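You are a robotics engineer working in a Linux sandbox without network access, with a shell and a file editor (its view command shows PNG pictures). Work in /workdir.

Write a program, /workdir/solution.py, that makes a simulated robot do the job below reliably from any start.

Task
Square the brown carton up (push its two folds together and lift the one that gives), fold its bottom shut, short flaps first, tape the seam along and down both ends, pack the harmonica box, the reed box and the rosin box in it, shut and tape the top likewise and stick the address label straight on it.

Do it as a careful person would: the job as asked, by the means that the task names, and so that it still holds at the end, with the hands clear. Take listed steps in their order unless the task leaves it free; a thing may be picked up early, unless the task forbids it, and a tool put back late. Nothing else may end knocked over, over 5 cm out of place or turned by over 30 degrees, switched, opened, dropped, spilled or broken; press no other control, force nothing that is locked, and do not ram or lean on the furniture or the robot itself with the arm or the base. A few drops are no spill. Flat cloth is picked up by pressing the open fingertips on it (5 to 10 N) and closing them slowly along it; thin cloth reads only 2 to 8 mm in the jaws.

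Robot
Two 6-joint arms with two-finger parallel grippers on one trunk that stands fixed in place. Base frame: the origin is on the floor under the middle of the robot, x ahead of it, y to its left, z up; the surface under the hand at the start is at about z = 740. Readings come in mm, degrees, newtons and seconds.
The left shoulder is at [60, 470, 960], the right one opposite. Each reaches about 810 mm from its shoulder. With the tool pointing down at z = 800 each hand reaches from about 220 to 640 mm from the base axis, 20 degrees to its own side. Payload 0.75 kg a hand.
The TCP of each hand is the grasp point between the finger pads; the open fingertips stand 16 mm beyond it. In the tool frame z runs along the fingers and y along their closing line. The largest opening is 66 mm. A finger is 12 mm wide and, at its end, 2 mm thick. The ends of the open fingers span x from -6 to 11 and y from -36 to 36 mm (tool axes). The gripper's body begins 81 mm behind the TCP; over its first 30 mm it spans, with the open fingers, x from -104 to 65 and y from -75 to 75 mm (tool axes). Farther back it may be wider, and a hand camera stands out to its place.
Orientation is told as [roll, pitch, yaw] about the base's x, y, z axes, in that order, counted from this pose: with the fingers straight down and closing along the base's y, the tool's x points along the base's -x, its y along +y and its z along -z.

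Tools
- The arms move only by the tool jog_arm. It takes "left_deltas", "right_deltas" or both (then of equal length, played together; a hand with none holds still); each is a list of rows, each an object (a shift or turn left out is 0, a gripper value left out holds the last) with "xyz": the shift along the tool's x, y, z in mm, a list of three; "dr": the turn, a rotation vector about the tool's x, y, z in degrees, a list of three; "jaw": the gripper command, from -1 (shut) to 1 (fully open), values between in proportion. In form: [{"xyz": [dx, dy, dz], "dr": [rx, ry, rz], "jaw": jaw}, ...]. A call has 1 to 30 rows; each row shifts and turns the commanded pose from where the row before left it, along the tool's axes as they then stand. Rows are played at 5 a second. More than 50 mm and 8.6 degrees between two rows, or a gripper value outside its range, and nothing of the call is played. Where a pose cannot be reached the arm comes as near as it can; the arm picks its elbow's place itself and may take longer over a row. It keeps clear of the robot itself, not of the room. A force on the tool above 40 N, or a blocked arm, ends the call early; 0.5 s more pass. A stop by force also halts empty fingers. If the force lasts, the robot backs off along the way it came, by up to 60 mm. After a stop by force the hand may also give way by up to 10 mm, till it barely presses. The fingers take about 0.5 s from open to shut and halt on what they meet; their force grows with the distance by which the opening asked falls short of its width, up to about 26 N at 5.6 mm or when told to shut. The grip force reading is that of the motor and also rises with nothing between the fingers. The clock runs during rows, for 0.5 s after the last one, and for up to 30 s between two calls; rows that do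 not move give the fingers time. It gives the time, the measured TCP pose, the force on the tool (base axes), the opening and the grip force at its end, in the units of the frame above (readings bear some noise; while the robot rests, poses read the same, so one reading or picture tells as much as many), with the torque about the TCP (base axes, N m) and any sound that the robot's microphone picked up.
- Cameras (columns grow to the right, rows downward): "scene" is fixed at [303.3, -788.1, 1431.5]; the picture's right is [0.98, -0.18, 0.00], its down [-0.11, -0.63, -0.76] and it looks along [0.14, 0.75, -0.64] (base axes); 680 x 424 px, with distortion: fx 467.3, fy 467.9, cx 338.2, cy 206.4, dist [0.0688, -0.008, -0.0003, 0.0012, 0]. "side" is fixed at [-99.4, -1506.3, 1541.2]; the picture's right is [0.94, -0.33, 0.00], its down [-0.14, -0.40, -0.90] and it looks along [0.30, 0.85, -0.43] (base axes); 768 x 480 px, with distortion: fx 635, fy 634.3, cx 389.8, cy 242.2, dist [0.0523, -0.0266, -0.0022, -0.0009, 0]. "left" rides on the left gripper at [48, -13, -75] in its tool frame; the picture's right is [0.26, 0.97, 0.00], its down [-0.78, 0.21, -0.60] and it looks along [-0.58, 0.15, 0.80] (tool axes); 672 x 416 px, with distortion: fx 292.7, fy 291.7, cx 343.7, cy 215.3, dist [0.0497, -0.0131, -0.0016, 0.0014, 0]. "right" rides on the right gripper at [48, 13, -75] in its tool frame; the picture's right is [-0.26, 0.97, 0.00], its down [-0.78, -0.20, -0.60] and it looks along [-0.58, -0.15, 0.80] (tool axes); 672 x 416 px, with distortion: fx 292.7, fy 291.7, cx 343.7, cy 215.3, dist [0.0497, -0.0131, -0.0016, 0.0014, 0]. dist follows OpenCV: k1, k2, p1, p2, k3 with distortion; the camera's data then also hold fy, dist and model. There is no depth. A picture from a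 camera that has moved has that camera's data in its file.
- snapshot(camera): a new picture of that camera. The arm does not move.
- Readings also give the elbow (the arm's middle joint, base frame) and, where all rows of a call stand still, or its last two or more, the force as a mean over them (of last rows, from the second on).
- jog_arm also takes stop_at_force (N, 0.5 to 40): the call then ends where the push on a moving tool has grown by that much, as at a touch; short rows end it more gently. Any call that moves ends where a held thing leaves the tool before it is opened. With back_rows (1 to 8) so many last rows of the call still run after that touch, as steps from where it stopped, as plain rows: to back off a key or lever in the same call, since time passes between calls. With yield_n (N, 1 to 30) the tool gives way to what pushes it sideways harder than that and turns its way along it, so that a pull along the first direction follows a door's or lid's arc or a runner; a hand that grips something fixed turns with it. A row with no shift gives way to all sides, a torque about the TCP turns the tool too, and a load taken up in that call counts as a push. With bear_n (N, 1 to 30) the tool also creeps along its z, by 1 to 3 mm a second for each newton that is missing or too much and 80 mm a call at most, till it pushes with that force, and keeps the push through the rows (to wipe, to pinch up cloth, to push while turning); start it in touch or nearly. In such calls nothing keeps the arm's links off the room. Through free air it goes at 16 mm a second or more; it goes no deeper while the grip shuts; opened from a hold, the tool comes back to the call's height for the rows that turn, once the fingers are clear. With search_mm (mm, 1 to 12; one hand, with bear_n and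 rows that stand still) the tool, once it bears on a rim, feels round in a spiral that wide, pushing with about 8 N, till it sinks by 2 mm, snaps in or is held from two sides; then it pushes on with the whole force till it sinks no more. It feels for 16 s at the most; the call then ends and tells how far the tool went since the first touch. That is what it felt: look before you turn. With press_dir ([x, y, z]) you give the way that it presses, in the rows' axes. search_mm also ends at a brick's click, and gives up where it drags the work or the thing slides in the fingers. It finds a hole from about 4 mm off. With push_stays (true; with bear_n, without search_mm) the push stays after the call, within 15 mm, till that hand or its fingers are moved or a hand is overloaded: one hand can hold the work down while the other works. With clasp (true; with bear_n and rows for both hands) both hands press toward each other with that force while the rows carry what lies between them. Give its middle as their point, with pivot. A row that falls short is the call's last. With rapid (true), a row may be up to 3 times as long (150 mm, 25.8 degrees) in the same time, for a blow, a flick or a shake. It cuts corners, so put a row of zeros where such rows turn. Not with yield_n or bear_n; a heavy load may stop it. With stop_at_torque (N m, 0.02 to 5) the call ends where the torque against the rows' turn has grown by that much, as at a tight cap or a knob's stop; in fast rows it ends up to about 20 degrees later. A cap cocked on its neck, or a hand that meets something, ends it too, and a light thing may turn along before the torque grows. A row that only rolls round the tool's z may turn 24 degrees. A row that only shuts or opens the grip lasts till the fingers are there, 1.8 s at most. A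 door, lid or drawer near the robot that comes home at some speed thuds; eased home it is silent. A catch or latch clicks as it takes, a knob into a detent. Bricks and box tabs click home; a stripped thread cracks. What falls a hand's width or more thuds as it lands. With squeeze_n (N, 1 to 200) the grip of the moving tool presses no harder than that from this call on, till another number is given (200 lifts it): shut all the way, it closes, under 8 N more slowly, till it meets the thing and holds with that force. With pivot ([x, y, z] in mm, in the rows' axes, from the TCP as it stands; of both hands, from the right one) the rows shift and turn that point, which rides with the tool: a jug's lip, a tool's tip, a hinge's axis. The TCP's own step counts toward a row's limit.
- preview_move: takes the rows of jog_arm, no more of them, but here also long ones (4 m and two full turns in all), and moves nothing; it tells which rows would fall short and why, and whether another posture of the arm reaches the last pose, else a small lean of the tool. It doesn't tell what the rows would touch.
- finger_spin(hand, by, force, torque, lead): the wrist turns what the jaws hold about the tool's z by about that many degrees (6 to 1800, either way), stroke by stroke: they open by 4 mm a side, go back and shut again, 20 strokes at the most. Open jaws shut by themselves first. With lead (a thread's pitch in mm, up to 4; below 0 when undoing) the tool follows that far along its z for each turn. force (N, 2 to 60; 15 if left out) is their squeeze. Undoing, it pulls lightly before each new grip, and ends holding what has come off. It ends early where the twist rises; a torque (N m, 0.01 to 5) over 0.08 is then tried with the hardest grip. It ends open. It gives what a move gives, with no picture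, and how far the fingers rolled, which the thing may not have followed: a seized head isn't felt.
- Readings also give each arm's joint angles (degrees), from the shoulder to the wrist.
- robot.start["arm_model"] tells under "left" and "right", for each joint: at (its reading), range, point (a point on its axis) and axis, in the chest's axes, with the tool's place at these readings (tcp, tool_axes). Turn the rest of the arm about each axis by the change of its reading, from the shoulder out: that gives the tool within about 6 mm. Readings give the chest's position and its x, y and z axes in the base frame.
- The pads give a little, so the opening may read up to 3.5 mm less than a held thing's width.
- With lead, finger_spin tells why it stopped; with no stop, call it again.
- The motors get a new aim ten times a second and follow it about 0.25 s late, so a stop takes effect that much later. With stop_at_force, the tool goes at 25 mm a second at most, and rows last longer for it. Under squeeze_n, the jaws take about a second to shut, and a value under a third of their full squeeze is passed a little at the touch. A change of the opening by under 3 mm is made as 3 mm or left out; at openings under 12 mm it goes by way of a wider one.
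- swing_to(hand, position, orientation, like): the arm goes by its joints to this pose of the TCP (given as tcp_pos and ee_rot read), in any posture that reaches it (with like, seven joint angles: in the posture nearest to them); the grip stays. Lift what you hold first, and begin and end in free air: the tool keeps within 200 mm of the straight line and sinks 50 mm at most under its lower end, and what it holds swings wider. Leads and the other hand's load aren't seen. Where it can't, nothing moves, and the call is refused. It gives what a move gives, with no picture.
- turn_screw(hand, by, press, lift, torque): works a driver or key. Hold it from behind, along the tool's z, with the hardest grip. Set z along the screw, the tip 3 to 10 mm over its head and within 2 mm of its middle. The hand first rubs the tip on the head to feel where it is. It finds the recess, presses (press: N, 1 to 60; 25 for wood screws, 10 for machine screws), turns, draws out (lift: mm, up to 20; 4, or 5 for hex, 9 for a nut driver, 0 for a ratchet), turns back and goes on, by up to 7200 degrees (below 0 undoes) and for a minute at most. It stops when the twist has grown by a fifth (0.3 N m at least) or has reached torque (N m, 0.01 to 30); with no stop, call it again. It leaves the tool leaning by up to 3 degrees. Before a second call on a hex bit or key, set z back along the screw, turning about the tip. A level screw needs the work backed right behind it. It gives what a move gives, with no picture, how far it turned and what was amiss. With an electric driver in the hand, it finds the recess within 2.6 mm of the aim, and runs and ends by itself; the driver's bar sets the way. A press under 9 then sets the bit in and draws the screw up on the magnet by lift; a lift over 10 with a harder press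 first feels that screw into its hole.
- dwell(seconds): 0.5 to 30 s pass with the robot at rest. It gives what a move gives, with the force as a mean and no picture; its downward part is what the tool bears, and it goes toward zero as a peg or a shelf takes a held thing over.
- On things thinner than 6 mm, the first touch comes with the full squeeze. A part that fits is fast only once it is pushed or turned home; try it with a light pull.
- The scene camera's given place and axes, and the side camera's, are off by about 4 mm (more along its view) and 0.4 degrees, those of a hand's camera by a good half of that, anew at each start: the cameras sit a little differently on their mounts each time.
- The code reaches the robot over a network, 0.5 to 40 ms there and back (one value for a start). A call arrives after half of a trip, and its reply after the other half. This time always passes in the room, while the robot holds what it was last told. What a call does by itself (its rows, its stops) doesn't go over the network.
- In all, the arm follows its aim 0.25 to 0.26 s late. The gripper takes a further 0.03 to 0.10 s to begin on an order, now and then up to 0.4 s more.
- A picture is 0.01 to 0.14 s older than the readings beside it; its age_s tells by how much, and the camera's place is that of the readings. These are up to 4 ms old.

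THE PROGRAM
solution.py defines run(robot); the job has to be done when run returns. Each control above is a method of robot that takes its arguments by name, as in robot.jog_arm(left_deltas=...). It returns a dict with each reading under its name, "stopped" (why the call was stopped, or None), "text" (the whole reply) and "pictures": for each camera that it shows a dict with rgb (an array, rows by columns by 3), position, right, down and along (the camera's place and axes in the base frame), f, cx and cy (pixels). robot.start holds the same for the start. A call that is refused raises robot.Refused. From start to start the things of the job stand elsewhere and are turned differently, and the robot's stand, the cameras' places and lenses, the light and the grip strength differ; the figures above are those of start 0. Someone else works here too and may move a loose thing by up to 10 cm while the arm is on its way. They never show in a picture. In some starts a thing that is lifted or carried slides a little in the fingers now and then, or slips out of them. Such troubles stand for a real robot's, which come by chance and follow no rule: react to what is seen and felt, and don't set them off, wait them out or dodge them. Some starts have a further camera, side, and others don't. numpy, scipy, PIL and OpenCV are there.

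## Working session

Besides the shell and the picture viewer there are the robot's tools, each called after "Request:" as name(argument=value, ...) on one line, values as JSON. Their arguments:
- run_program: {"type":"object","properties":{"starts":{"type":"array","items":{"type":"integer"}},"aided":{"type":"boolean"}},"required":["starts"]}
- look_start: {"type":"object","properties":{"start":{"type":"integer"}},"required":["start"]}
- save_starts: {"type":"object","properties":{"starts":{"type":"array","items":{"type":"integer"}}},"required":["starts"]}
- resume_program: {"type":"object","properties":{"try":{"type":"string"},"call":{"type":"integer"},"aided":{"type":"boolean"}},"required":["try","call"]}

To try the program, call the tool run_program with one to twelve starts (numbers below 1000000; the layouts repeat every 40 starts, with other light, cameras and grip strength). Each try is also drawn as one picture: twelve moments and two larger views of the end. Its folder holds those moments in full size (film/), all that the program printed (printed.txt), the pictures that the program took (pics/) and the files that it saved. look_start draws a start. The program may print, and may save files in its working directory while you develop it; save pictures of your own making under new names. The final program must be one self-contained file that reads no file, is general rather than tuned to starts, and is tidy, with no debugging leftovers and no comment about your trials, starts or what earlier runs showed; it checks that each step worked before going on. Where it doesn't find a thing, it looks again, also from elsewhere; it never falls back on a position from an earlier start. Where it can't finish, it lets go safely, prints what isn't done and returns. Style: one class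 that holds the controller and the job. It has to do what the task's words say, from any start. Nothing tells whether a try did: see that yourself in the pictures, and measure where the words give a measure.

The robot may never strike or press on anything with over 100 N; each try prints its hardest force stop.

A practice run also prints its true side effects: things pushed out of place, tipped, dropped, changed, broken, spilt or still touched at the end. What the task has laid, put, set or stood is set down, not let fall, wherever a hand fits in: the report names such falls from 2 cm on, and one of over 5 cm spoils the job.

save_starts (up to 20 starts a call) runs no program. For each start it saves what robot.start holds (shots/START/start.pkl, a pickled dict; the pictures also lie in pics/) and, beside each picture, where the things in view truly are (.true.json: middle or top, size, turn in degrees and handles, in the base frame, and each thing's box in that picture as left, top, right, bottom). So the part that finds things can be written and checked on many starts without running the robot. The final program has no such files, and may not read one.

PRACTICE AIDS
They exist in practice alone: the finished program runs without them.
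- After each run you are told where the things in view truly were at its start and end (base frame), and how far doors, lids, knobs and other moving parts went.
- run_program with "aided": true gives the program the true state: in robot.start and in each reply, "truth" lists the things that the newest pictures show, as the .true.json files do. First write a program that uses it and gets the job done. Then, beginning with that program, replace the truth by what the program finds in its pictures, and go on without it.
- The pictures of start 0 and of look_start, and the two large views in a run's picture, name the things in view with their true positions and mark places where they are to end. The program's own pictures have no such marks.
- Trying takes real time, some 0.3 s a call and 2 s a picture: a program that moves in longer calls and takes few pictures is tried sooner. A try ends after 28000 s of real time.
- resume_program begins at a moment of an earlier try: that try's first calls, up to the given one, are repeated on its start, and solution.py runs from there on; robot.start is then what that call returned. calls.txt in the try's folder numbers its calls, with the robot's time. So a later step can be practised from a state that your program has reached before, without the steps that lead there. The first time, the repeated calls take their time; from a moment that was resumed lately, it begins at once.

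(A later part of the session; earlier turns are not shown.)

```bash
cd /workdir/work/src; cat 20_ctl.py
```

```text
class Packer:
    """Drives the two arms, finds the things in the pictures and does the job."""

    def __init__(self, robot):
        self.robot = robot
        self.last = dict(robot.start)
        self.random = np.random.default_rng(0)
        self.offset = {h: np.zeros(6) for h in HANDS}  # true joint angles minus read ones
        self.shift = {h: np.zeros(3) for h in HANDS}  # the shoulder's true place minus its given one
        self.bias = {h: np.zeros(6) for h in HANDS}  # where the joints rest beyond what sag() tells
        self.play = {h: np.zeros(6) for h in HANDS}  # the way each joint last moved
        self.burden = {h: (0, np.zeros(3)) for h in HANDS}  # the weight that a hand carries, and its middle
        self.aimed = {h: self.joints(h) for h in HANDS}
        self.command = {h: forward(h, self.drive(h, self.aimed[h], 0)) for h in HANDS}
        self.anchored = {h: False for h in HANDS}  # whether the robot is known to hold self.command
        self.load = {h: np.zeros((0, 4)) for h in HANDS}  # what a hand carries, as balls
        self.mount = {h: seen_from(self.pose(h), camera_pose(robot.start["pictures"][h])) for h in HANDS}
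        self.skew = {camera: np.zeros(6) for camera in robot.start["pictures"]}  # how each camera is off its given pose
        self.grey = {}  # the table's colour in each camera
        self.things = {}
        self.hoped = []  # how the carton may be after the step in hand
        self.done = set()  # the steps that have been taken
        self.holds = {h: None for h in HANDS}  # the name of what a hand carries
        self.grasp = {}  # a hand's pose in the frame of what it carries
        self.handled = None  # the name of the loose thing that the step in hand is about
        self.heard = []  # the sounds so far
        self.home = None  # where the gun belongs
        self.edge, self.end = None, None  # the x of the table's near edge, and the y of its left end
        self.room = {"table": block((500, 0, TABLE - 200), (2000, 3000, 400)),
                     "shelf": block((-100, 0, 690), (566, 1300, 288)),
                     "wall": block((500, 900, 1000), (3000, 500, 2000))}

    # ---- Moving the arms

    def call(self, name, **arguments):
        reply = getattr(self.robot, name)(**arguments)
        self.last.update(reply)
        self.heard += " ".join(re.findall("heard: (.*)", reply["text"])).replace(",", " ").split()
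        return reply

    def joints(self, hand):
        return np.delete(vec(*self.last[hand + "_joint angles"]), 2) + self.offset[hand]

    def pose(self, hand):
        """Where the tool is: its reading, corrected by what the pictures have told of the arm."""
        q = self.joints(hand)
        (p0, axes0), (p1, axes1) = forward(hand, q - self.offset[hand]), shifted(forward(hand, q), self.shift[hand])
        roll, pitch, yaw = self.last[hand + "_ee_rot"]
        return self.last[hand + "_tcp_pos"] + p1 - p0, axes1 @ axes0.T @ rz(yaw) @ ry(pitch) @ rx(roll) @ DOWN

    def goal(self, hand):
        return shifted(forward(hand, self.aimed[hand]), self.shift[hand])

    def postures(self, hand, pose):
        return inverse(hand, shifted(pose, -self.shift[hand]))

    def miss(self, hand):
        """How far something keeps the tool from its goal."""
        return self.pose(hand)[0] - self.goal(hand)[0]

    def gap(self, hand):
        return self.last[hand + "_finger_gap"]

    def drive(self, hand, q, play):
        """The joint command under which the arm comes to rest at q."""
        weight, middle = self.burden[hand]
        return (q - self.offset[hand] - self.bias[hand] - sag(hand, q) + FRICTION_LAG * play
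                + give(hand, q, weight * UP, middle))

    def play_joints(self, paths, hold=0, **options):
        """Plays equally long lists of joint angles, one a hand."""
        paths = {h: list(qs) + [qs[-1]] * hold for h, qs in paths.items()}
        for first in range(0, len(next(iter(paths.values()))), 30):
            rows = {hand: [] for hand in paths}
            for hand, qs in paths.items():
                for q in qs[first:first + 30]:
                    self.play[hand] = np.clip(self.play[hand] + (q - self.aimed[hand]) * 4, -1, 1)
                    (p0, axes0), (p1, axes1) = self.command[hand], forward(hand, self.drive(hand, q, self.play[hand]))
                    rows[hand].append({"xyz": (axes0.T @ (p1 - p0)).tolist(), "dr": turn_between(axes0, axes1).tolist()})
                    self.command[hand], self.aimed[hand] = (p1, axes1), q
            self.jog(rows, **options)

    def jog(self, rows, **options):
        """Plays rows, a list a hand. Raises if the robot stops them."""
        try:
            stopped = self.call("jog_arm", **{hand + "_deltas": rows[hand] for hand in rows}, **options)["stopped"]
        except self.robot.Refused as refusal:
            stopped = str(refusal)
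        if stopped:
            for hand in rows:
                self.aimed[hand], self.play[hand], self.anchored[hand] = self.joints(hand), np.zeros(6), False
                self.command[hand] = forward(hand, self.drive(hand, self.aimed[hand], 0))
            raise RuntimeError("a move was stopped: " + stopped)

    def chain(self, ways, begin, step, angle):
        """Joint angles, a list a hand, from begin along lists of poses in straight lines and small steps. Also gives
        the places of the poses in these lists. None where a pose can't be reached without a jump."""
        paths, marks = {h: [begin[h]] for h in ways}, [0]
        for k in range(len(next(iter(ways.values())))):
            starts = {h: forward(h, paths[h][-1]) for h in ways}
            moves = {h: (ways[h][k][0] - self.shift[h] - p, turn_between(axes, ways[h][k][1])) for h, (p, axes) in starts.items()}
            full = 1 / math.ceil(max(max(np.linalg.norm(d) / step, np.linalg.norm(w) / angle, 1) - 1e-6
                                     for d, w in moves.values()))
            done, stride = 0, full
            while done < 1 - 1e-6:
                share, found = min(done + stride, 1), {}
                for h, (p, axes) in starts.items():
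                    pose = p + share * moves[h][0], axes @ turn(share * moves[h][1])
                    found[h] = next((q for q in inverse(h, pose) if np.abs(q - paths[h][-1]).max() < 2 * angle + 4), None)
                if any(q is None for q in found.values()):
                    stride /= 2
                    if stride < full / 10:
                        return None
                    continue
                done, stride = share, min(2 * stride, full)
                for h in ways:
                    paths[h].append(found[h])
            marks.append(len(paths[h]) - 1)
        return paths, marks

    def follow(self, ways, step=20, angle=5, **options):
        """Takes one hand or both along lists of poses in straight lines."""
        found = self.chain(ways, self.aimed, step, angle)
        if not found:
            raise RuntimeError("a pose is out of reach")
        if len(found[1]) > 1:
            self.play_joints({h: path[1:] for h, path in found[0].items()}, **options)

    def go(self, hand, *poses, **options):
        self.follow({hand: poses}, **options)

    def nudge(self, hand, by, **options):
        self.go(hand, shifted(self.goal(hand), by), **options)

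    def settle(self, poses, rounds=2, axes=(1, 1, 1)):
        """Brings the tools' points to those of these poses, along the base's axes named, by aiming beyond them."""
        for _ in range(rounds):
            lacks = {h: (pose[0] - self.pose(h)[0]) * axes for h, pose in poses.items()}
            if max(np.linalg.norm(lack) for lack in lacks.values()) < 1:
                break
            aims = {h: np.clip(self.goal(h)[0] + lacks[h], pose[0] - 20, pose[0] + 20) for h, pose in poses.items()}
            self.follow({h: [shifted(self.goal(h), (aims[h] - self.goal(h)[0]) * axes)] for h in poses}, step=6, hold=1)

    def grip(self, gaps, **options):
        """Sets the opening of one hand or both."""
        self.jog({hand: [{"jaw": 2 * gap / OPENING - 1}] * 3 for hand, gap in gaps.items()}, **options)

    def learn(self, hand):
        """In free air: takes what the arm is off its goal into the next commands."""
        self.bias[hand] += 0.6 * np.clip(self.joints(hand) - self.aimed[hand], -3, 3)

    def swing(self, hand, target):
        """In free air: moves the arm by its joints, and so sets its command outright, which rows only add to."""
        q = self.drive(hand, target, self.play[hand])
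        position, axes = forward(hand, q)
        angles = Rotation.from_matrix(axes @ DOWN.T).as_euler("xyz", degrees=True)
        try:
            reply = self.call("swing_to", hand=hand, position=position.tolist(), orientation=angles.tolist(),
                              like=np.insert(q, 2, 0).tolist())
        except self.robot.Refused as refusal:
            self.note("swing refused", refusal)
            return False
        self.aimed[hand], self.command[hand], self.anchored[hand] = target, (position, axes), not reply["stopped"]
        return True

    def adopt(self, hand):
        """Goes on from where the arm is, after it has failed to follow."""
        self.aimed[hand], self.play[hand], self.anchored[hand] = self.joints(hand), np.zeros(6), False
        if not self.swing(hand, self.aimed[hand]):
            raise RuntimeError(f"the {hand} arm doesn't follow")

    # ---- Keeping clear of things

    def balls(self, hand, q, gap=None):
        """The arm and what it carries as balls (x, y, z, radius) in the base frame."""
        (tcp, axes), elbow, wrist, _ = linkage(hand, q)
        finger = FINGER + (0, (self.gap(hand) if gap is None else gap) / 2, 0, 0)
        tool = carried((tcp, axes), np.vstack([finger, finger * (1, -1, 1, 1), GRIPPER, self.load[hand]]))
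        links = np.vstack([np.linspace(wrist, elbow, 7), np.linspace(elbow, SHOULDER[hand], 6)[1:]])
        return np.vstack([tool, np.column_stack([links, np.full(len(links), 45)])]) + (*self.shift[hand], 0)

    def clearance(self, hand, q, ignore=(), other=None, fingers=True, gap=None):
        """The least distance from the arm to the room, to its own upper part and to the other arm's balls."""
        balls = self.balls(hand, q, gap)[0 if fingers else 2 * len(FINGER):]
        column = [(*SHOULDER[h][:2], z, 85) for h in HANDS for z in (860, 930)]
        return min(room_between(balls, self.obstacles(*ignore)), distance(balls[:-12], np.vstack([balls[-5:], column])) - 10,
                   math.inf if other is None else distance(balls, other) - 10)

    def obstacles(self, *ignore):
        return [box for name, boxes in self.room.items() if name not in ignore for box in boxes]

    def other_arm(self, hand):
        return self.balls(OTHER[hand], self.aimed[OTHER[hand]])

    def route(self, hand, target):
        """The legs, as pairs of joint angles, of a way through free air to target."""
        start, other = self.aimed[hand], self.other_arm(hand)
        ends = [(forward(hand, q)[0], self.clearance(hand, q, other=other) - 3) for q in (start, target)]

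        def clear(q):
            tcp = forward(hand, q)[0]
            need = min([30] + [room + 0.15 * np.linalg.norm(tcp - place) for place, room in ends])
            return self.clearance(hand, q, other=other) >= need

        def free(a, b):
            path = [q for leg in legs(a, b) for q in strides(hand, *leg)]
            return all(clear(q) for q in path[3::4]) and all(clear(q) for q in path)

        def exits(q):
            poses = [shifted(backed(forward(hand, q), back), rise * UP) for back, rise in ((0, 60), (50, 30), (0, 150), (80, 100))]
            return ([c for pose in poses for c in inverse(hand, pose) if np.abs(c - q).max() < 60]
                    + [vec(q[0], -15, 110, *q[3:]), vec(15, -25, 115, *q[3:])])

        nodes, fresh, known = [start, target], exits(start) + exits(target), {}
        for spread in np.linspace(1, 3, 6):
            nodes += [q for q in fresh if slack(q) > 5 and abs(q[4]) > 14 and clear(q)]
            costs = np.array([[20 + np.abs((b - a) * (2, 2, 1.5, 1, 1, 0.7)).max() + 60 * (a[4] * b[4] < 0) for b in nodes]
                              for a in nodes])
            while True:
                for edge, fine in known.items():
                    costs[edge] *= fine
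                before = dijkstra(costs, indices=0, return_predecessors=True)[1]
                if before[1] < 0:
                    break
                edges = [(before[1], 1)]
                while edges[0][0]:
                    edges.insert(0, (before[edges[0][0]], edges[0][0]))
                for i, j in edges:
                    if (i, j) not in known:
                        known[i, j] = known[j, i] = free(nodes[i], nodes[j])
                    if not known[i, j]:
                        break
                else:
                    return [leg for i, j in edges for leg in legs(nodes[i], nodes[j])]
            fresh = [start + self.random.random() * (target - start) + vec(0, -12, -8, 0, 0, 0)
                     + spread * self.random.normal(0, (12, 12, 12, 25, 25, 25)) for _ in range(25)]
        raise RuntimeError(f"the {hand} arm finds no free way")

    def travel(self, hand, target):
        """Takes the arm through free air to these joint angles."""
        for _ in range(3):
            for straightens, group in itertools.groupby(self.route(hand, target), lambda leg: leg[0][4] * leg[1][4] < 0):
                path = [q for leg in group for q in strides(hand, *leg)]
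                if not (straightens and self.swing(hand, path[-1])):
                    self.play_joints({hand: path})
                if np.abs(self.joints(hand) - path[-1]).max() > 12:
                    self.note("astray", self.joints(hand), path[-1])
                    self.adopt(hand)
                    break
            else:
                if not self.anchored[hand]:
                    self.swing(hand, target)
                self.learn(hand)
                return
        raise RuntimeError(f"the {hand} arm doesn't get where it is sent")

    def rate(self, hand, poses, ignore=(), gap=None, other=None, absent=()):
        """The best way to hold the arm along poses, as a score and the joint angles at each; under 0 it won't do."""
        ways = [(-1000, [self.aimed[hand]])]
        for first in self.postures(hand, poses[0]) if all(self.postures(hand, pose) for pose in poses) else ():
            found = self.chain({hand: poses[1:]}, {hand: first}, 60, 15)
            if not found:
                continue
            path = found[0][hand]
            score = min(min(slack(q) - 4, abs(q[4]) - 10, (q[2] - 26) * 0.7, 25) for q in path)
            if score > 0:
                room = min(self.clearance(hand, q, ignore, other, False, gap) for q in path)
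                score = min(score, room - 3, self.clearance(hand, first, absent, other, True, gap) - 5)
            ways.append((score, [path[k] for k in found[1]]))
        return max(ways, key=lambda way: self.handiness(hand, *way))

    def handiness(self, hand, score, path):
        """A score, raised a little if the arm hasn't far to go."""
        return score + (score > 0) * 10 / (1 + np.abs(path[0] - self.aimed[hand]).max() / 100)

    def best_score(self, hand, way, options=((),), **checks):
        return max((self.rate(hand, way(*option), **checks)[0] for option in options), default=-1)

    def ready(self, way, options, common=((),), **checks):
        """Takes one arm or both to the beginning of those poses way(hand, *common option, *own option) that suit them
        best and keep them apart. Gives these poses and their options, by hands."""
        def rated(hand, shared):
            other = self.other_arm(hand) if len(options) == 1 else None
            entries = [(*self.rate(hand, way(hand, *shared, *own), other=other, **checks), (*shared, *own)) for own in options[hand]]
            return [SimpleNamespace(hand=hand, score=self.handiness(hand, score, path), first=path[0], option=option,
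                                    balls=[self.balls(hand, q) for q in path])
                    for score, path, option in sorted(entries, key=lambda entry: -self.handiness(hand, *entry[:2]))[:8] if score >= 0]

        def merit(plans):
            rooms = [distance(a, b) - 5 for a, b in zip(plans[0].balls, plans[1].balls)] if plans[1:] else []
            return min([plan.score for plan in plans] + rooms) + 0.01 * sum(plan.score for plan in plans)

        choices = [plans for shared in common for plans in itertools.product(*[rated(hand, shared) for hand in options])]
        plans = max(choices, key=merit, default=None)
        if plans is None or merit(plans) < 0:
            raise RuntimeError("there is no room or reach for the next move")
        self.note("chosen", *[(plan.hand, plan.option) for plan in plans], "score %.0f" % merit(plans))
        if plans[1:] and self.clearance(plans[0].hand, plans[0].first, tuple(self.room), self.other_arm(plans[0].hand)) < 40:
            self.clear_for(plans[0].hand)
        for plan in plans:
            self.travel(plan.hand, plan.first)
        return {plan.hand: way(plan.hand, *plan.option) for plan in plans}, {plan.hand: plan.option for plan in plans}

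    def ready_one(self, hand, way, options=((),), **checks):
        ways, chosen = self.ready(lambda _, *option: way(*option), {hand: list(options)}, **checks)
        return ways[hand], chosen[hand]

    def clear_for(self, hand):
        """Takes the other arm out of the way."""
        self.travel(OTHER[hand], REST)
```

```bash
cd /workdir/work/src; cat 30_see.py 35_survey.py
```

```text
    # ---- Finding things

    def snap(self, camera):
        """Takes a picture. Its colours are divided by the table's, and what the dark arms hide is marked."""
        picture = self.call("snapshot", camera=camera)["pictures"][camera]
        view = SimpleNamespace(camera=camera, told=camera_pose(picture), distortion=picture.get("dist", [0] * 5),
                               focal=vec(picture["f"], picture.get("fy", picture["f"])), centre=vec(picture["cx"], picture["cy"]),
                               read=self.joints(camera) - self.offset[camera] if camera in HANDS else None,
                               rgb=picture["rgb"])
        if camera in self.grey:
            self.balance(view)
        return view

    def balance(self, view):
        view.balanced, view.likeness = cv2.GaussianBlur(view.rgb / self.grey[view.camera], (0, 0), 0.6), {}
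        dark = (view.balanced.max(axis=2) < 0.5) & (np.ptp(view.balanced, axis=2) < 0.1)
        thick = cv2.morphologyEx(dark.astype(np.uint8), cv2.MORPH_OPEN, np.ones((7, 7)))
        view.hidden = cv2.dilate(thick, np.ones((5, 5))).astype(np.float32)

    def learn_grey(self, views):
        """Takes the colour of the table as each camera sees it."""
        for camera in {view.camera for view in views}:
            colours = np.vstack([self.from_above(view, view.rgb, TABLE)[20:70].reshape(-1, 3) for view in views if view.camera == camera])
            colours = colours[colours.min(axis=1) > 60].astype(np.float32)
            least_brown = colours[np.argsort(colours[:, 0] / colours[:, 2])]
            self.grey[camera] = np.median(least_brown[len(colours) // 10:len(colours) // 2], axis=0)
        for view in views:
            self.balance(view)

    def eye(self, view, arm=None, skew=None):
        """Where the camera truly was."""
        camera = view.camera
        skew = self.skew[camera] if skew is None else skew
        pose = placed(view.told, (skew[:3], turn(skew[3:])))
        if camera not in HANDS:
            return pose
        offset, shift = (self.offset[camera], self.shift[camera]) if arm is None else (arm[:6], arm[6:])
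        return placed(shifted(forward(camera, view.read + offset), shift), seen_from(forward(camera, view.read), pose))

    def from_above(self, view, image, height, beyond=0):
        """An image of a view, laid out on the level GRID at a height."""
        points = np.column_stack([GRID.reshape(-1, 2), np.full(GRID.size // 2, height)])
        return sample(image, project(view, self.eye(view), points).reshape(GRID.shape), beyond)

    def search(self, sought, views, within=2000, turns=range(0, 360, 6)):
        """Sets a thing that stands level to the place and turn at which it best shows its colour, and its surroundings don't."""
        solids = sought.shape(*sought.extras)
        lines = np.array([pair for solid in solids for pair in itertools.combinations(0.9 * solid + 0.1 * solid.mean(axis=0), 2)])
        lengths = np.linalg.norm(lines[:, 1] - lines[:, 0], axis=1)
        lines = lines[self.random.choice(len(lines), 100, p=lengths / lengths.sum())]
        corners = np.vstack(solids)
        ring = np.array([corners[np.argmax(corners @ (way + UP / 100))] + 20 * way for way in (rz(a)[0] for a in range(5, 366, 15))])
        along = np.cumsum([0, *np.linalg.norm(np.diff(ring, axis=0), axis=1)])
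        around = np.column_stack([np.interp(np.linspace(0, along[-1], 40), along, values) for values in ring.T])
        points = np.vstack([lines[:, 0] + self.random.random((100, 1)) * (lines[:, 1] - lines[:, 0]), around])
        weights = [1 / len(lines)] * len(lines) + [-0.5 / len(around)] * len(around)
        heights = np.round(points[:, 2] / 15) * 15 + sought.frame[0][2]
        maps = {}
        for height in set(heights):
            sight = [1 - self.from_above(view, view.hidden, height, 1) for view in views]
            shown = [np.clip(1.6 * self.from_above(view, likeness(view, sought.colour), height) - 0.3, 0, 1) for view in views]
            maps[height] = np.sum(np.multiply(sight, shown), axis=0) / (np.sum(sight, axis=0) + 0.3)
        allowed = np.linalg.norm(GRID - sought.frame[0][:2], axis=2) < within
        best = 0, sought.frame
        for axes in (rz(angle) @ sought.frame[1] for angle in turns):
            score = allowed * sum(weight * cv2.warpAffine(maps[height], vec((1, 0, -y), (0, 1, -x)), GRID.shape[1::-1])
                                  for weight, height, (x, y, _) in zip(weights, heights, points @ axes.T / CELL))
            if score.max() > best[0]:
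                best = score.max(), (vec(*GRID.reshape(-1, 2)[score.argmax()], sought.frame[0][2]), axes)
        sought.frame = best[1]
        return best[0]

    def fit(self, things, views, reaches=(14, 10, 7, 4, 3, 3), calibrate=False):
        """Moves things, and if asked the cameras and arms, till the things' outlines lie on the pictures' edges."""
        hands, cameras = (HANDS, sorted(self.grey)) if calibrate else ((), ())
        spreads = [each.spread for each in things] + [ARM_SPREAD for _ in hands] + [SKEW_SPREAD[int(c in HANDS)] for c in cameras]
        splits = np.cumsum([len(s) for s in spreads])[:-1]
        spread = np.concatenate(spreads)
        values = np.concatenate([0 * each.spread for each in things] + [np.append(self.offset[h], self.shift[h]) for h in hands]
                                + [self.skew[c] for c in cameras])
        changes = np.diag(spread)[spread > 0]

        def state(values):
            parts = iter(np.split(values, splits))
            poses = [(placed(each.frame, (v[:3], turn(v[3:6]))), each.extras + v[6:]) for each, v in zip(things, parts)]
            return poses, dict(zip(hands, parts)), dict(zip(cameras, parts))

        def scene(values):
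            poses, arms, skews = state(values)
            return ([[frame[0] + solid @ frame[1].T for solid in each.shape(*extras)] for each, (frame, extras) in zip(things, poses)],
                    [self.eye(view, arms.get(view.camera), skews.get(view.camera)) for view in views])

        def misses(values):
            solids, eyes = scene(values)
            corners = [np.vstack(shape) for shape in solids]
            return np.concatenate([[]] + [((project(views[v], eyes[v], corners[t][i] + share * (corners[t][j] - corners[t][i]))
                                            - pixels) * outward).sum(axis=1) for t, v, i, j, share, pixels, outward in matches])

        for reach in reaches:
            solids, eyes = scene(values)
            matches, counts = [], np.zeros((len(things), 2))
            for (t, each), (v, view) in itertools.product(enumerate(things), enumerate(views)):
                i, j, share = outline(solids[t], eyes[v], 8 / view.focal[0])
                if not len(i):
                    continue
                corners = np.vstack(solids[t])
                pixels, ahead = (project(view, eyes[v], corners[i] + s * (corners[j] - corners[i])) for s in (share, share + 0.01))
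                outward = (ahead - pixels)[:, ::-1] * (1, -1) / (np.linalg.norm(ahead - pixels, axis=1, keepdims=True) + 1e-9)
                away, found, in_sight = edges(view, each.colour, pixels, outward, reach)
                counts[t] += np.sum(found & in_sight & (np.abs(away) < 1.5)), np.sum(in_sight)
                matches.append((t, v, *[a[found] for a in (i, j, share, pixels + away[:, None] * outward, outward)]))
            errors = misses(values)
            slopes = np.column_stack([(misses(values + 1e-3 * change) - errors) * 1e3 for change in changes])
            step = np.zeros(len(changes))
            for soft in (0.3 + reach / 8) * vec(4, 2, 1, 1, 1, 1):
                weighted = slopes.T / (1 + ((errors + slopes @ step) / soft) ** 2)
                step = -np.linalg.solve(weighted @ slopes + np.eye(len(step)), weighted @ errors + values[spread > 0] / spread[spread > 0])
            values = values + step @ changes
        poses, arms, skews = state(values)
        self.debug = matches, misses(values), scene(values)
        for each, pose, (agreeing, in_sight) in zip(things, poses, counts):
            (each.frame, each.extras), each.agreement = pose, agreeing / (in_sight + 5)
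        for hand, arm in arms.items():
            self.aimed[hand] = self.aimed[hand] + arm[:6] - self.offset[hand]
            self.offset[hand], self.shift[hand] = arm[:6], arm[6:]
        self.skew.update(skews)

    def register(self, name, found):
        """Keeps a thing that was found, and takes it as an obstacle."""
        self.things[name] = found
        if name in ("gun", "label"):
            self.room[name] = blocks(found.frame, *(GUN_BOXES if name == "gun" else FEEDER_BOXES))
        else:
            corners = np.vstack(found.shape(*found.extras))
            self.room[name] = blocks(found.frame, ((corners.max(axis=0) + corners.min(axis=0)) / 2, np.ptp(corners, axis=0)))

    def find(self, sought, views, within=2000, twins=(0,)):
        """Searches and fits a thing. Of its turns by twins, which look much alike, it keeps the one that fits best."""
        self.search(sought, views, within)
        tries = [moved(sought, (sought.frame[0], sought.frame[1] @ rz(twin))) for twin in twins]
        for each in tries:
            self.fit([each], views)
        return max(tries, key=lambda each: each.agreement)

    def fixed_views(self):
        return [self.snap(camera) for camera in self.skew if camera not in HANDS]

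    def look(self, hand, target, sights):
        """Takes a picture of target with a hand's camera, from the best of sights: azimuth, tilt and distance."""
        place, axes = self.mount[hand]

        def way(azimuth, tilt, reach, roll):
            sight = lean(azimuth, tilt, roll)
            tool = sight @ rz(90) @ rx(-10) @ axes.T
            return [(target - reach * sight[:, 2] - tool @ place, tool)]

        options = [(*sight, roll) for sight in sights for roll in (0, 45, -45, 90, -90)]
        self.ready_one(hand, way, options)
        return self.snap(hand)

    def looks(self, target, hands, aside=0):
        """Pictures of target from the hands, with open fingers, and from the fixed cameras."""
        if any(self.gap(hand) < 60 for hand in hands):
            self.grip({hand: OPENING for hand in hands})
        views = []
        for hand in hands:
            azimuth = heading(target - SHOULDER[hand]) + aside
            views.append(self.look(hand, target, [(azimuth + by, tilt, 470) for by in (0, -15, 15) for tilt in (35, 48)]))
        return views + self.fixed_views()

    def identify(self, guesses, views):
        """The guess that fits the pictures best, once it is fitted; None if none fits, even after a search. The first
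        guess, which is the likeliest, wins a near tie."""
        def merit(entry):
            return entry[1].agreement + 0.04 * (entry[0] is guesses[0])

        def best_of(tries):
            for _, each in tries:
                self.fit([each], views)
            return max(tries, key=merit)

        for within in (0, 150, 2000):
            tries = [(each, moved(each, each.frame)) for each in guesses]
            for _, each in tries if within else ():
                self.search(each, views, within, sorted(range(-88, 90, 4), key=abs))
            best = best_of(tries)
            rivals = [(each, moved(each, best[1].frame)) for each in guesses if each.shape is best[1].shape is not box_shape]
            if rivals[1:]:
                best = max(best, best_of(rivals), key=merit)
            if best[1].agreement > 0.5:
                return best[1]
        return None

    def locate(self, name, *guesses, hands=HANDS):
        """Looks at a thing, if need be from several sides. It is expected as one of guesses, or else as it last was."""
        guesses = guesses or [self.things[name]]
        self.register(name, guesses[0])
        frame, views = guesses[0].frame, []
        for aside in (0, 35, -35):
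            views += self.looks(frame[0] + frame[1] @ np.vstack(guesses[0].shape(*guesses[0].extras)).mean(axis=0), hands, aside)
            found = self.identify(guesses, views)
            if found:
                self.register(name, found)
                return found
        raise RuntimeError(f"the {name} isn't found")

    def glance(self, name, *hands):
        """Looks at a thing from where the hands are, and gives its place."""
        found = self.identify([self.things[name]], [self.snap(hand) for hand in hands] + self.fixed_views())
        if found:
            self.register(name, found)
        return self.things[name].frame

    def confirm(self, name, *hands):
        """Checks that a thing has stayed in its place, and gives this. Raises if it hasn't."""
        before = self.things[name].frame
        if any(apart(self.glance(name, *hands), before) > (12, 8)):
            raise RuntimeError(f"the {name} has moved")
        return self.things[name].frame

    def in_hand(self, hand, spread):
        """Looks how what a hand holds lies in it, and gives the hand's pose in its frame."""
        known = self.things[self.holds[hand]]
        held = thing(known.shape, known.colour, placed(self.pose(hand), seen_from(self.grasp[hand], ORIGIN)), (), spread)
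        self.fit([held], [self.snap(camera) for camera in self.skew])
        if held.agreement < 0.3:
            raise RuntimeError(f"the {self.holds[hand]} isn't seen in the {hand} hand")
        return seen_from(held.frame, self.pose(hand))

    def hope_for(self, shape=None, frame=None, extras=None):
        """Notes a way in which the step in hand may leave the carton."""
        now = self.things["carton"]
        self.hoped.append(thing(shape or now.shape, "brown", frame or now.frame, now.extras if extras is None else extras))

    def review(self):
        """Looks at what has become of the carton."""
        hoped, self.hoped = self.hoped, []
        self.locate("carton", *hoped, self.things["carton"])

    def survey(self):
        """Looks the table over, finds the things, and learns from their outlines how the arms and cameras are off."""
        self.room["unseen"] = block((500, 0, 780), (900, 1500, 80)) + block((820, -250, 880), (400, 700, 300))
        self.travel(RIGHT, REST)
        views = []
        for jitter in (0, 5):
            for hand in HANDS:
                for q in SURVEY[hand]:
                    self.travel(hand, q + jitter * vec(1, -1, -1, 1, 1, 1))
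                    views.append(self.snap(hand))
                self.travel(hand, REST)
            views += self.fixed_views()
            if self.find_all(views):
                break
        else:
            raise RuntimeError("not all things were found")
        del self.room["unseen"]
        self.home = self.things["gun"].frame
        self.map_table(views)

    def find_all(self, views):
        self.learn_grey(views)
        flat = thing(flat_shape, "brown", level(0, 0, TABLE, 0))
        self.search(flat, views, turns=range(0, 180, 4))
        flats = [thing(flat_shape, "brown", (flat.frame[0], flat.frame[1] @ rz(about))) for about in (0, 180)]
        for each in flats:
            self.fit([each], views, (25, 18, 12, 8, 5, 4), calibrate=True)
        found = {"carton": max(flats, key=lambda each: each.agreement)}
        self.fit([found["carton"]], views, (12, 8, 5), calibrate=True)
        for name, size in ITEMS.items():
            found[name] = self.find(small_box(name, ORIGIN, size[2]), views, twins=(0, 90))
        found["gun"] = self.find(thing(gun_shape, "blue", level(0, 0, TABLE + 29, 0)), views)
        found["label"] = label = self.find(thing(label_shape, "white", level(0, 0, TABLE + 75, 0)), views)
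        label.frame = level(*label.frame[0], wrap(yaw_of(label.frame), 180))
        self.fit(list(found.values()), views, (5, 4, 3), calibrate=True)
        for name, each in found.items():
            self.register(name, each)
        return min(each.agreement for each in found.values()) > 0.45

    def map_table(self, views):
        """Finds the bare table and its near edge, and takes whatever else stands at its far side as an obstacle."""
        colours = np.array([self.from_above(view, view.balanced, TABLE) for view in views])
        sight = np.array([self.from_above(view, view.hidden, TABLE, 1) == 0 for view in views])
        shade = colours.mean(axis=3)
        grey = sight & (np.ptp(colours, axis=3) < 0.07 * shade) & (np.abs(shade - 1) < 0.35)
        bare = cv2.medianBlur((grey.sum(axis=0) > 0.3 * sight.sum(axis=0)).astype(np.uint8), 5)
        blue = np.ma.median(np.ma.array(colours[..., 2], mask=~sight), axis=0)  # the table is bluer than the floor
        xs, ys = GRID[1:-1, 0, 0], GRID[0, 1:-1, 1]
        rise = np.ma.median(blue[2:] - blue[:-2], axis=1)
        self.edge = xs[np.argmax(rise * (xs > 180) * (xs < 400))]
        fall = np.ma.median((blue[:, :-2] - blue[:, 2:])[1:-1][np.abs(xs - self.edge - 150) < 140], axis=0)
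        self.end = ys[np.argmax(fall * (ys > 330))]
        known = [box for name in self.things for box in self.room[name]]
        other = [(x, y) for x, y in GRID[1::3, 1::3][cv2.dilate(bare, np.ones((5, 5)))[1::3, 1::3] == 0]
                 if x > self.edge + 400 and room_between(vec((x, y, TABLE, 0)), known) > 45]
        self.room["clutter"] = [box for middle in range(-700, 461, 60)
                                for box in block((190 + min([x for x, y in other if abs(y - middle) <= 30] + [900]), middle, 880), (400, 60, 280))]
```

```bash
cd /workdir/work/src; cat 40_plan.py 90_job.py
```

```text
    # ---- Making room

    def spot(self, wish, reaches, overhang):
        """The carton's place near wish that is on the table, clear of the feeder and within reaches of the two shoulders."""
        rim = rim_of(LENGTH, BREADTH, (20, 75))

        def merit(by):
            balls = carried(shifted(wish, by), rim)
            rooms = (balls[:, 0].min() - max(self.edge - overhang, 205),
                     room_between(balls, self.room["label"] + self.room["clutter"]) - 20,
                     *[reach - np.linalg.norm((wish[0] + by - SHOULDER[hand])[:2]) for hand, reach in zip(HANDS, reaches)])
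            return -np.sum(np.minimum(rooms, 0) ** 2) - 0.5 * np.linalg.norm(by)

        return shifted(wish, max((vec(x, y, 0) for x in range(-48, 90, 4) for y in range(-40, 72, 4)), key=merit))

    def folding_place(self):
        return self.spot(level(376, -138, TABLE, -47), (686, 500), 35)

    def taping_place(self):
        return self.spot(level(378, -148, TABLE, -47), (700, 510), 35)

    def packing_place(self):
        return self.spot(level(335, -35, TABLE, -85), (568, 580), 15)

    def squaring_room(self, flat):
        """How well the flat carton can be squared where flat puts it, with the small boxes out of the way; under 0 it can't."""
        checks = {"ignore": ("carton", "table", *ITEMS), "absent": ITEMS}
        fold = placed(flat, LEFT_FOLD)
        sweep = np.vstack([carried(fold, lattice(np.linspace(-137, 137, 7), np.linspace(-330, 20, 9), (75,), 0)),
                           carried(flat, rim_of(205, 137, (8,)))])
        room = min(room_between(sweep, self.obstacles(*checks["ignore"])), 28 - abs(wrap(yaw_of(flat) + 90)),
                   carried(flat, lattice((-215, 215), (-30,), (0,)))[:, 0].min() - self.edge)
        tube = placed(level(0, -235, BREADTH, -90), (ORIGIN[0], rx(90)))
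        for hand, way, options in ((RIGHT, poking, [()]), (LEFT, stopping, [(90,), (-90,)]), (RIGHT, forking, [(90,), (-90,)]),
                                   (LEFT, lambda *hold: [on_tube(tube, *hold)], TUBE_HOLDS)):
            if room >= 0:
                room = min(room, self.best_score(hand, lambda *option: [placed(fold, pose) for pose in way(*option)], options,
                                                 gap=OPENING * (way is forking), **checks))
        return room

    def squaring_place(self):
        """The flat carton's place if it can be squared there, else a near one at which it can, or None."""
        flat = self.things["carton"].frame
        if self.squaring_room(flat) > 0.5:
            return flat
        places = sorted(itertools.product(range(345, 461, 12), range(-310, -110, 12), (yaw_of(flat), *range(-106, -73, 8))),
                        key=lambda p: math.hypot(p[0] - 390, p[1] + 250, 2 * (p[2] + 90)) + 90 * (p[2] != yaw_of(flat)))
        best = 1.5, None
        for x, y, yaw in places:
            best = max(best, (self.squaring_room(level(x, y, TABLE, yaw)), level(x, y, TABLE, yaw)), key=lambda entry: entry[0])
            if best[0] > 5:
                break
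        return best[1]

    def lies_flat(self):
        carton = self.things["carton"]
        return carton.shape is flat_shape or carton.shape is tube_shape and carton.extras[0] < 20

    def gun_room(self, grasp, frame=None):
        tool = placed(frame or self.things["gun"].frame, grasp)
        return self.best_score(RIGHT, lambda: [shifted(tool, 80 * UP), tool], ignore=("gun",), gap=50)

    def moving_grasp(self, *frames):
        """A grasp with which the gun can be taken or laid at all of frames, or None."""
        return next((grasp for least in (3, 0) for grasp in MOVING_GRASPS
                     if all(self.gun_room(grasp, frame) > least for frame in frames)), None)

    def move_gun_aside(self):
        """Lays the gun where it can be taken for taping and leaves room to square the carton."""
        gun = self.things["gun"]
        for x, y in sorted(itertools.product(range(-30, 121, 30), range(0, -181, -30)), key=lambda by: math.hypot(*by)):
            aside = level(*gun.frame[0] + (x, y, 0), min(yaw_of(gun.frame), 15))
            self.register("gun", moved(gun, aside))
            fits = (room_between(carried(aside, GUN), self.room["clutter"]) > 10 and self.gun_room(TAPING_GRASP) > 5
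                    and self.moving_grasp(gun.frame, aside) and (not self.lies_flat() or self.squaring_place()))
            self.register("gun", gun)
            if fits:
                return self.move_gun(aside)
        raise RuntimeError("there is no other place for the gun")

    def zones(self, flat):
        """The parts of the table that the work needs, if the carton is squared where flat puts it."""
        return (blocks(flat, ((-80, 0, 0), (590, 300, 100))) + blocks(self.things["carton"].frame, ((0, 0, 0), (440, 300, 100)))
                + blocks(self.folding_place(), ((0, 0, 0), (340, 260, 100))) + blocks(self.packing_place(), ((-60, 0, 0), (470, 260, 100))))

    def park(self, name, zones):
        """Sets a small box down on the table at the left, outside zones."""
        known = self.things[name]

        def free(frame):
            box, with_fingers = footprint(known, frame), footprint(known, frame, 22)
            return (box[:, 0].min() > self.edge + 5 and box[:, 1].max() < self.end - 5 and room_between(box, zones) > 10
                    and room_between(with_fingers, self.obstacles("table", name)) > 16)

        spots = sorted(itertools.product(range(260, 580, 10), range(160, 440, 10), (0, 90)),
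                       key=lambda p: math.hypot(p[0] - 290, 3 * (p[1] - 280)) + p[2])
        frames = (level(x, y, known.frame[0][2], yaw) for x, y, yaw in spots)
        spot = next(filter(free, frames), None)
        if spot is None:
            raise RuntimeError(f"there is no room for the {name}")
        self.carry(name, [[placed(spot, level(0, 0, up, about)) for up in (60, 0)] for about in (0, 180)])

    def flat_room(self, *frames):
        """The room that the flat carton has, up to 12 mm, when it is slid from each of frames to the next."""
        rim = rim_of(205, 137, (8,))
        balls = np.vstack([carried(frame, rim) for pair in zip(frames, frames[1:]) for frame in between(*pair, 5)[1:]])
        return min(room_between(balls, self.obstacles("carton", "table", "shelf")), balls[:, 0].min() - 170, 12)

    def slide_flat(self, goal):
        """Slides the flat carton to goal. If it has to be turned, both hands do this on the way where there is most room."""
        start = self.things["carton"].frame
        spots = rim_of(180, 112, (10,))[:, :3]

        def room(via):
            turning = between((via, start[1]), (via, goal[1]), 3)
            reach = max(np.linalg.norm((frame[0] + spots @ frame[1].T - SHOULDER[LEFT])[:, :2], axis=1).min() for frame in turning)
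            return min(self.flat_room(start, *turning, goal), 2 * (615 - reach))

        if apart(start, goal)[1] > 1:
            via = max((start[0] + by for by in SLIDES),
                      key=lambda via: room(via) - 0.03 * (2 * np.linalg.norm(via - start[0]) + np.linalg.norm(via - goal[0])))
            if room(via) < -2:
                for _ in range(7):
                    self.swivel_flat(goal)
            else:
                if np.linalg.norm(via - start[0]) > 10:
                    self.drag("carton", (via, start[1]), [10 * UP])
                for turned in between((via, start[1]), (via, goal[1]), math.ceil(apart(start, goal)[1] / 32) + 1)[1:]:
                    self.drag("carton", turned, spots[::3], HANDS)
        flat = self.things["carton"].frame
        if self.squaring_room(flat) < 2:
            self.drag("carton", (goal[0], flat[1]), [10 * UP])

    def swivel_flat(self, goal):
        """Turns the flat carton toward goal with the right hand alone: dragged by a corner, it trails round a point beyond its middle."""
        start = self.things["carton"].frame
        about = np.clip(wrap(yaw_of(goal) - yaw_of(start)), -24, 24)

        def swivelled(flat, corner):
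            return placed(placed(flat, level(*-0.6 * corner[:2], 0, about)), level(*0.6 * corner[:2], 0, 0))

        def merit(option):
            via, corner = shifted(start, option[0]), option[1]
            frames = via, swivelled(via, corner)
            inside = min(carried(frame, np.array([(*corner, 0)]))[0, 0] for frame in frames) - self.edge - 20
            return min(self.flat_room(start, *frames), inside) - 0.03 * np.linalg.norm(option[0]) - 2 * option[0].any()

        if abs(about) < 4:
            return
        for by, corner in sorted(itertools.product(SLIDES, lattice((-180, 180), (-112, 112), (10,))[:, :3]), key=merit, reverse=True):
            via = shifted(start, by)
            if self.best_score(RIGHT, lambda *hold: self.dragging(RIGHT, via, swivelled(via, corner), corner, *hold), drag_holds(0, 13),
                               ignore=("carton",)) > 3:
                if by.any():
                    self.drag("carton", via, [10 * UP])
                return self.drag("carton", swivelled(self.things["carton"].frame, corner), [corner])

    def dragging(self, hand, start, goal, spot, tilt, roll):
        """A hand's poses for dragging a thing from start to goal by a spot on it. Two hands take opposite spots."""
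        tool = lean(heading(start[0] - SHOULDER[hand]), tilt, roll)
        poses = [tip_at(frame[0] + frame[1] @ (spot * (SIDE[hand], SIDE[hand], 1)), tool) for frame in between(start, goal, 4)]
        return [shifted(poses[0], 60 * UP), *poses, shifted(poses[-1], 60 * UP)]

    def drag_alone(self, name, goal, spots):
        """Drags a thing to goal by the first of spots that one of the hands can follow. Tells whether one can."""
        start = self.things[name].frame
        for holds, spot, hand in itertools.product((drag_holds(0, 13), drag_holds(20)), spots, HANDS[::-1]):
            if self.best_score(hand, lambda *hold: self.dragging(hand, start, goal, spot, *hold), holds, ignore=(name,)) > 0:
                self.clear_for(hand)
                self.drag(name, goal, [spot], (hand,), holds)
                return True
        return False

    def drag(self, name, goal, spots, hands=(RIGHT,), holds=drag_holds(0, 13)):
        """Slides a thing to goal with the shut fingertips of one hand or both pressed on it, and looks where it has got to."""
        known = self.things[name]
        self.grip({hand: 0 for hand in hands})
        ways, _ = self.ready(lambda hand, *option: self.dragging(hand, known.frame, goal, *option), {hand: holds for hand in hands},
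                             [(spot,) for spot in spots], ignore=(name,))
        self.confirm(name)
        self.follow(part(ways, 1, 2), step=8)
        pressed = {hand: [pressing(hand, pose, -5 * UP) for pose in ways[hand][1:-1]] for hand in hands}
        self.follow(pressed, step=7, hold=1)
        self.settle({hand: (vec(*ways[hand][-2][0][:2], self.goal(hand)[0][2]), None) for hand in hands}, 3, (1, 1, 0))
        self.show("dragged")
        self.follow(part(ways, -2), step=10)
        self.locate(name, moved(known, goal), known, hands=HANDS if name == "carton" else hands)

    # ---- The job

    def next_step(self):
        """What is to be done next as the things were last seen: its name, a method and its arguments. None when all is done."""
        carton = self.things["carton"]
        if self.lies_flat():
            flat = self.squaring_place()
            if flat is None or self.gun_room(TAPING_GRASP) < 1:
                return "move the gun aside", self.move_gun_aside
            zones = self.zones(flat)
            for name in ITEMS:
                if room_between(footprint(self.things[name], self.things[name].frame), zones) < 0:
                    return f"put the {name} aside", self.park, name, zones
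            if flat is not carton.frame:
                return "slide the flat carton clear", self.slide_flat, flat
        if self.lies_flat() or carton.shape is tube_shape and carton.extras[0] < 80:
            return "square the carton", self.square_up
        if carton.shape is tube_shape:
            return "stand the carton up", self.stand_up
        end = "top" if carton.shape is upright_shape else "bottom"
        if f"tape the {end}" not in self.done:
            return self.closing_step(end)
        if end == "bottom":
            return "turn the carton over", self.turn_over
        for hand in HANDS:
            if self.holds[hand] == "label":
                return "lay the label on", self.stick_label, hand
        if "lay the label on" not in self.done:
            return "take the label", self.take_label
        if "press the label down" not in self.done:
            return "press the label down", self.press_label
        if any(apart(self.things["gun"].frame, self.home) > (20, 12)):
            return "put the gun back", self.move_gun, self.home
        return None

    def closing_step(self, end):
        """The next step with the carton standing and this end of it up."""
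        carton = self.things["carton"]
        near, right, far, left = carton.extras
        aim, place, leeway = "taping", self.taping_place(), vec(16, 5)
        if min(near, far) < 22:
            aim, place, leeway = "folding", self.packing_place() if end == "top" else self.folding_place(), vec(35, 9)
        moving = f"move the carton for {aim} its {end}"
        if any(apart(carton.frame, place) > leeway * (1.6 if moving in self.done else 1)) and min(near, far) < 75:
            return moving, self.tow, place
        for name in ITEMS:
            if end == "top" and f"pack the {name}" not in self.done:
                return f"pack the {name}", self.pack, name
        if min(right, left) < 75:
            return f"fold the short {end} flaps", self.fold_short
        for name, side, angle in (("far", 1, far), ("near", -1, near)):
            if angle < 22:
                return f"fold the {name} {end} flap", self.fold_long, side
        if self.gun_room(TAPING_GRASP) < 0.5:
            return "move the gun aside", self.move_gun_aside
        return f"tape the {end}", self.tape

    def work(self):
        """Takes step after step. After one has failed it lets go, looks afresh and goes on from what it sees."""
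        tried, step = [], ("look the table over", self.survey)
        while step:
            name, method, *arguments = step
            if tried.count(name) == (12 if method == self.recover else 4):
                raise RuntimeError(f"it didn't manage to {name}")
            tried.append(name)
            self.stage(name)
            try:
                method(*arguments)
                self.done.add(name)
                step = self.next_step()
            except RuntimeError as trouble:
                print(f"Couldn't {name}: {trouble}.")
                self.note("TROUBLE", trouble)
                step = ("recover", self.recover) if self.home else step

    def recover(self):
        """Lets go, and looks for the carton and for the thing that was being handled."""
        self.let_go()
        self.review()
        name, carton = self.handled, self.things["carton"]
        if name == "gun":
            self.locate(name, hands=(RIGHT,))
        elif name and not (carton.shape is upright_shape and max(carton.extras) < 20 and self.is_packed(name)):
            self.locate(name, *[small_box(name, self.things[name].frame, height) for height in ITEMS[name][::-1]], hands=(LEFT,))
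        self.handled = None

    def let_go(self):
        """Takes the hands off the work, and puts back the gun or the box that they hold."""
        for hand in HANDS[::-1]:
            name, pose = self.holds[hand], self.pose(hand)
            if name and name != "label":
                self.grip({hand: 0})
                if self.gap(hand) < 12:
                    under = placed(pose, seen_from(self.grasp[hand], ORIGIN))
                    self.register(name, moved(self.things[name], level(*under[0][:2], self.things[name].frame[0][2], yaw_of(under))))
                    self.unload(hand)
            if not self.holds[hand] and self.gap(hand) < 56:
                self.grip({hand: self.gap(hand) + 10}, squeeze_n=200)
            for away in (shifted(backed(pose, 40), 30 * UP), shifted(pose, 40 * UP), backed(pose, 30)):
                if self.chain({hand: [away]}, self.aimed, 8, 5):
                    self.go(hand, away, step=8)
                    break
        for hand in HANDS:
            if self.holds[hand] not in (None, "label"):
                self.put_back(hand)

    def finish(self):
        """Does the job and takes the hands away. Where it can't finish, it lets go and tells what isn't done."""
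        try:
            self.work()
        except RuntimeError as trouble:
            print(f"Giving up, as {trouble}. Not done: {', '.join(step for step in JOB if step not in self.done)}.")
            with contextlib.suppress(RuntimeError):
                self.let_go()
        for hand in HANDS:
            with contextlib.suppress(RuntimeError):
                self.travel(hand, REST)


def run(robot):
    Packer(robot).finish()
```

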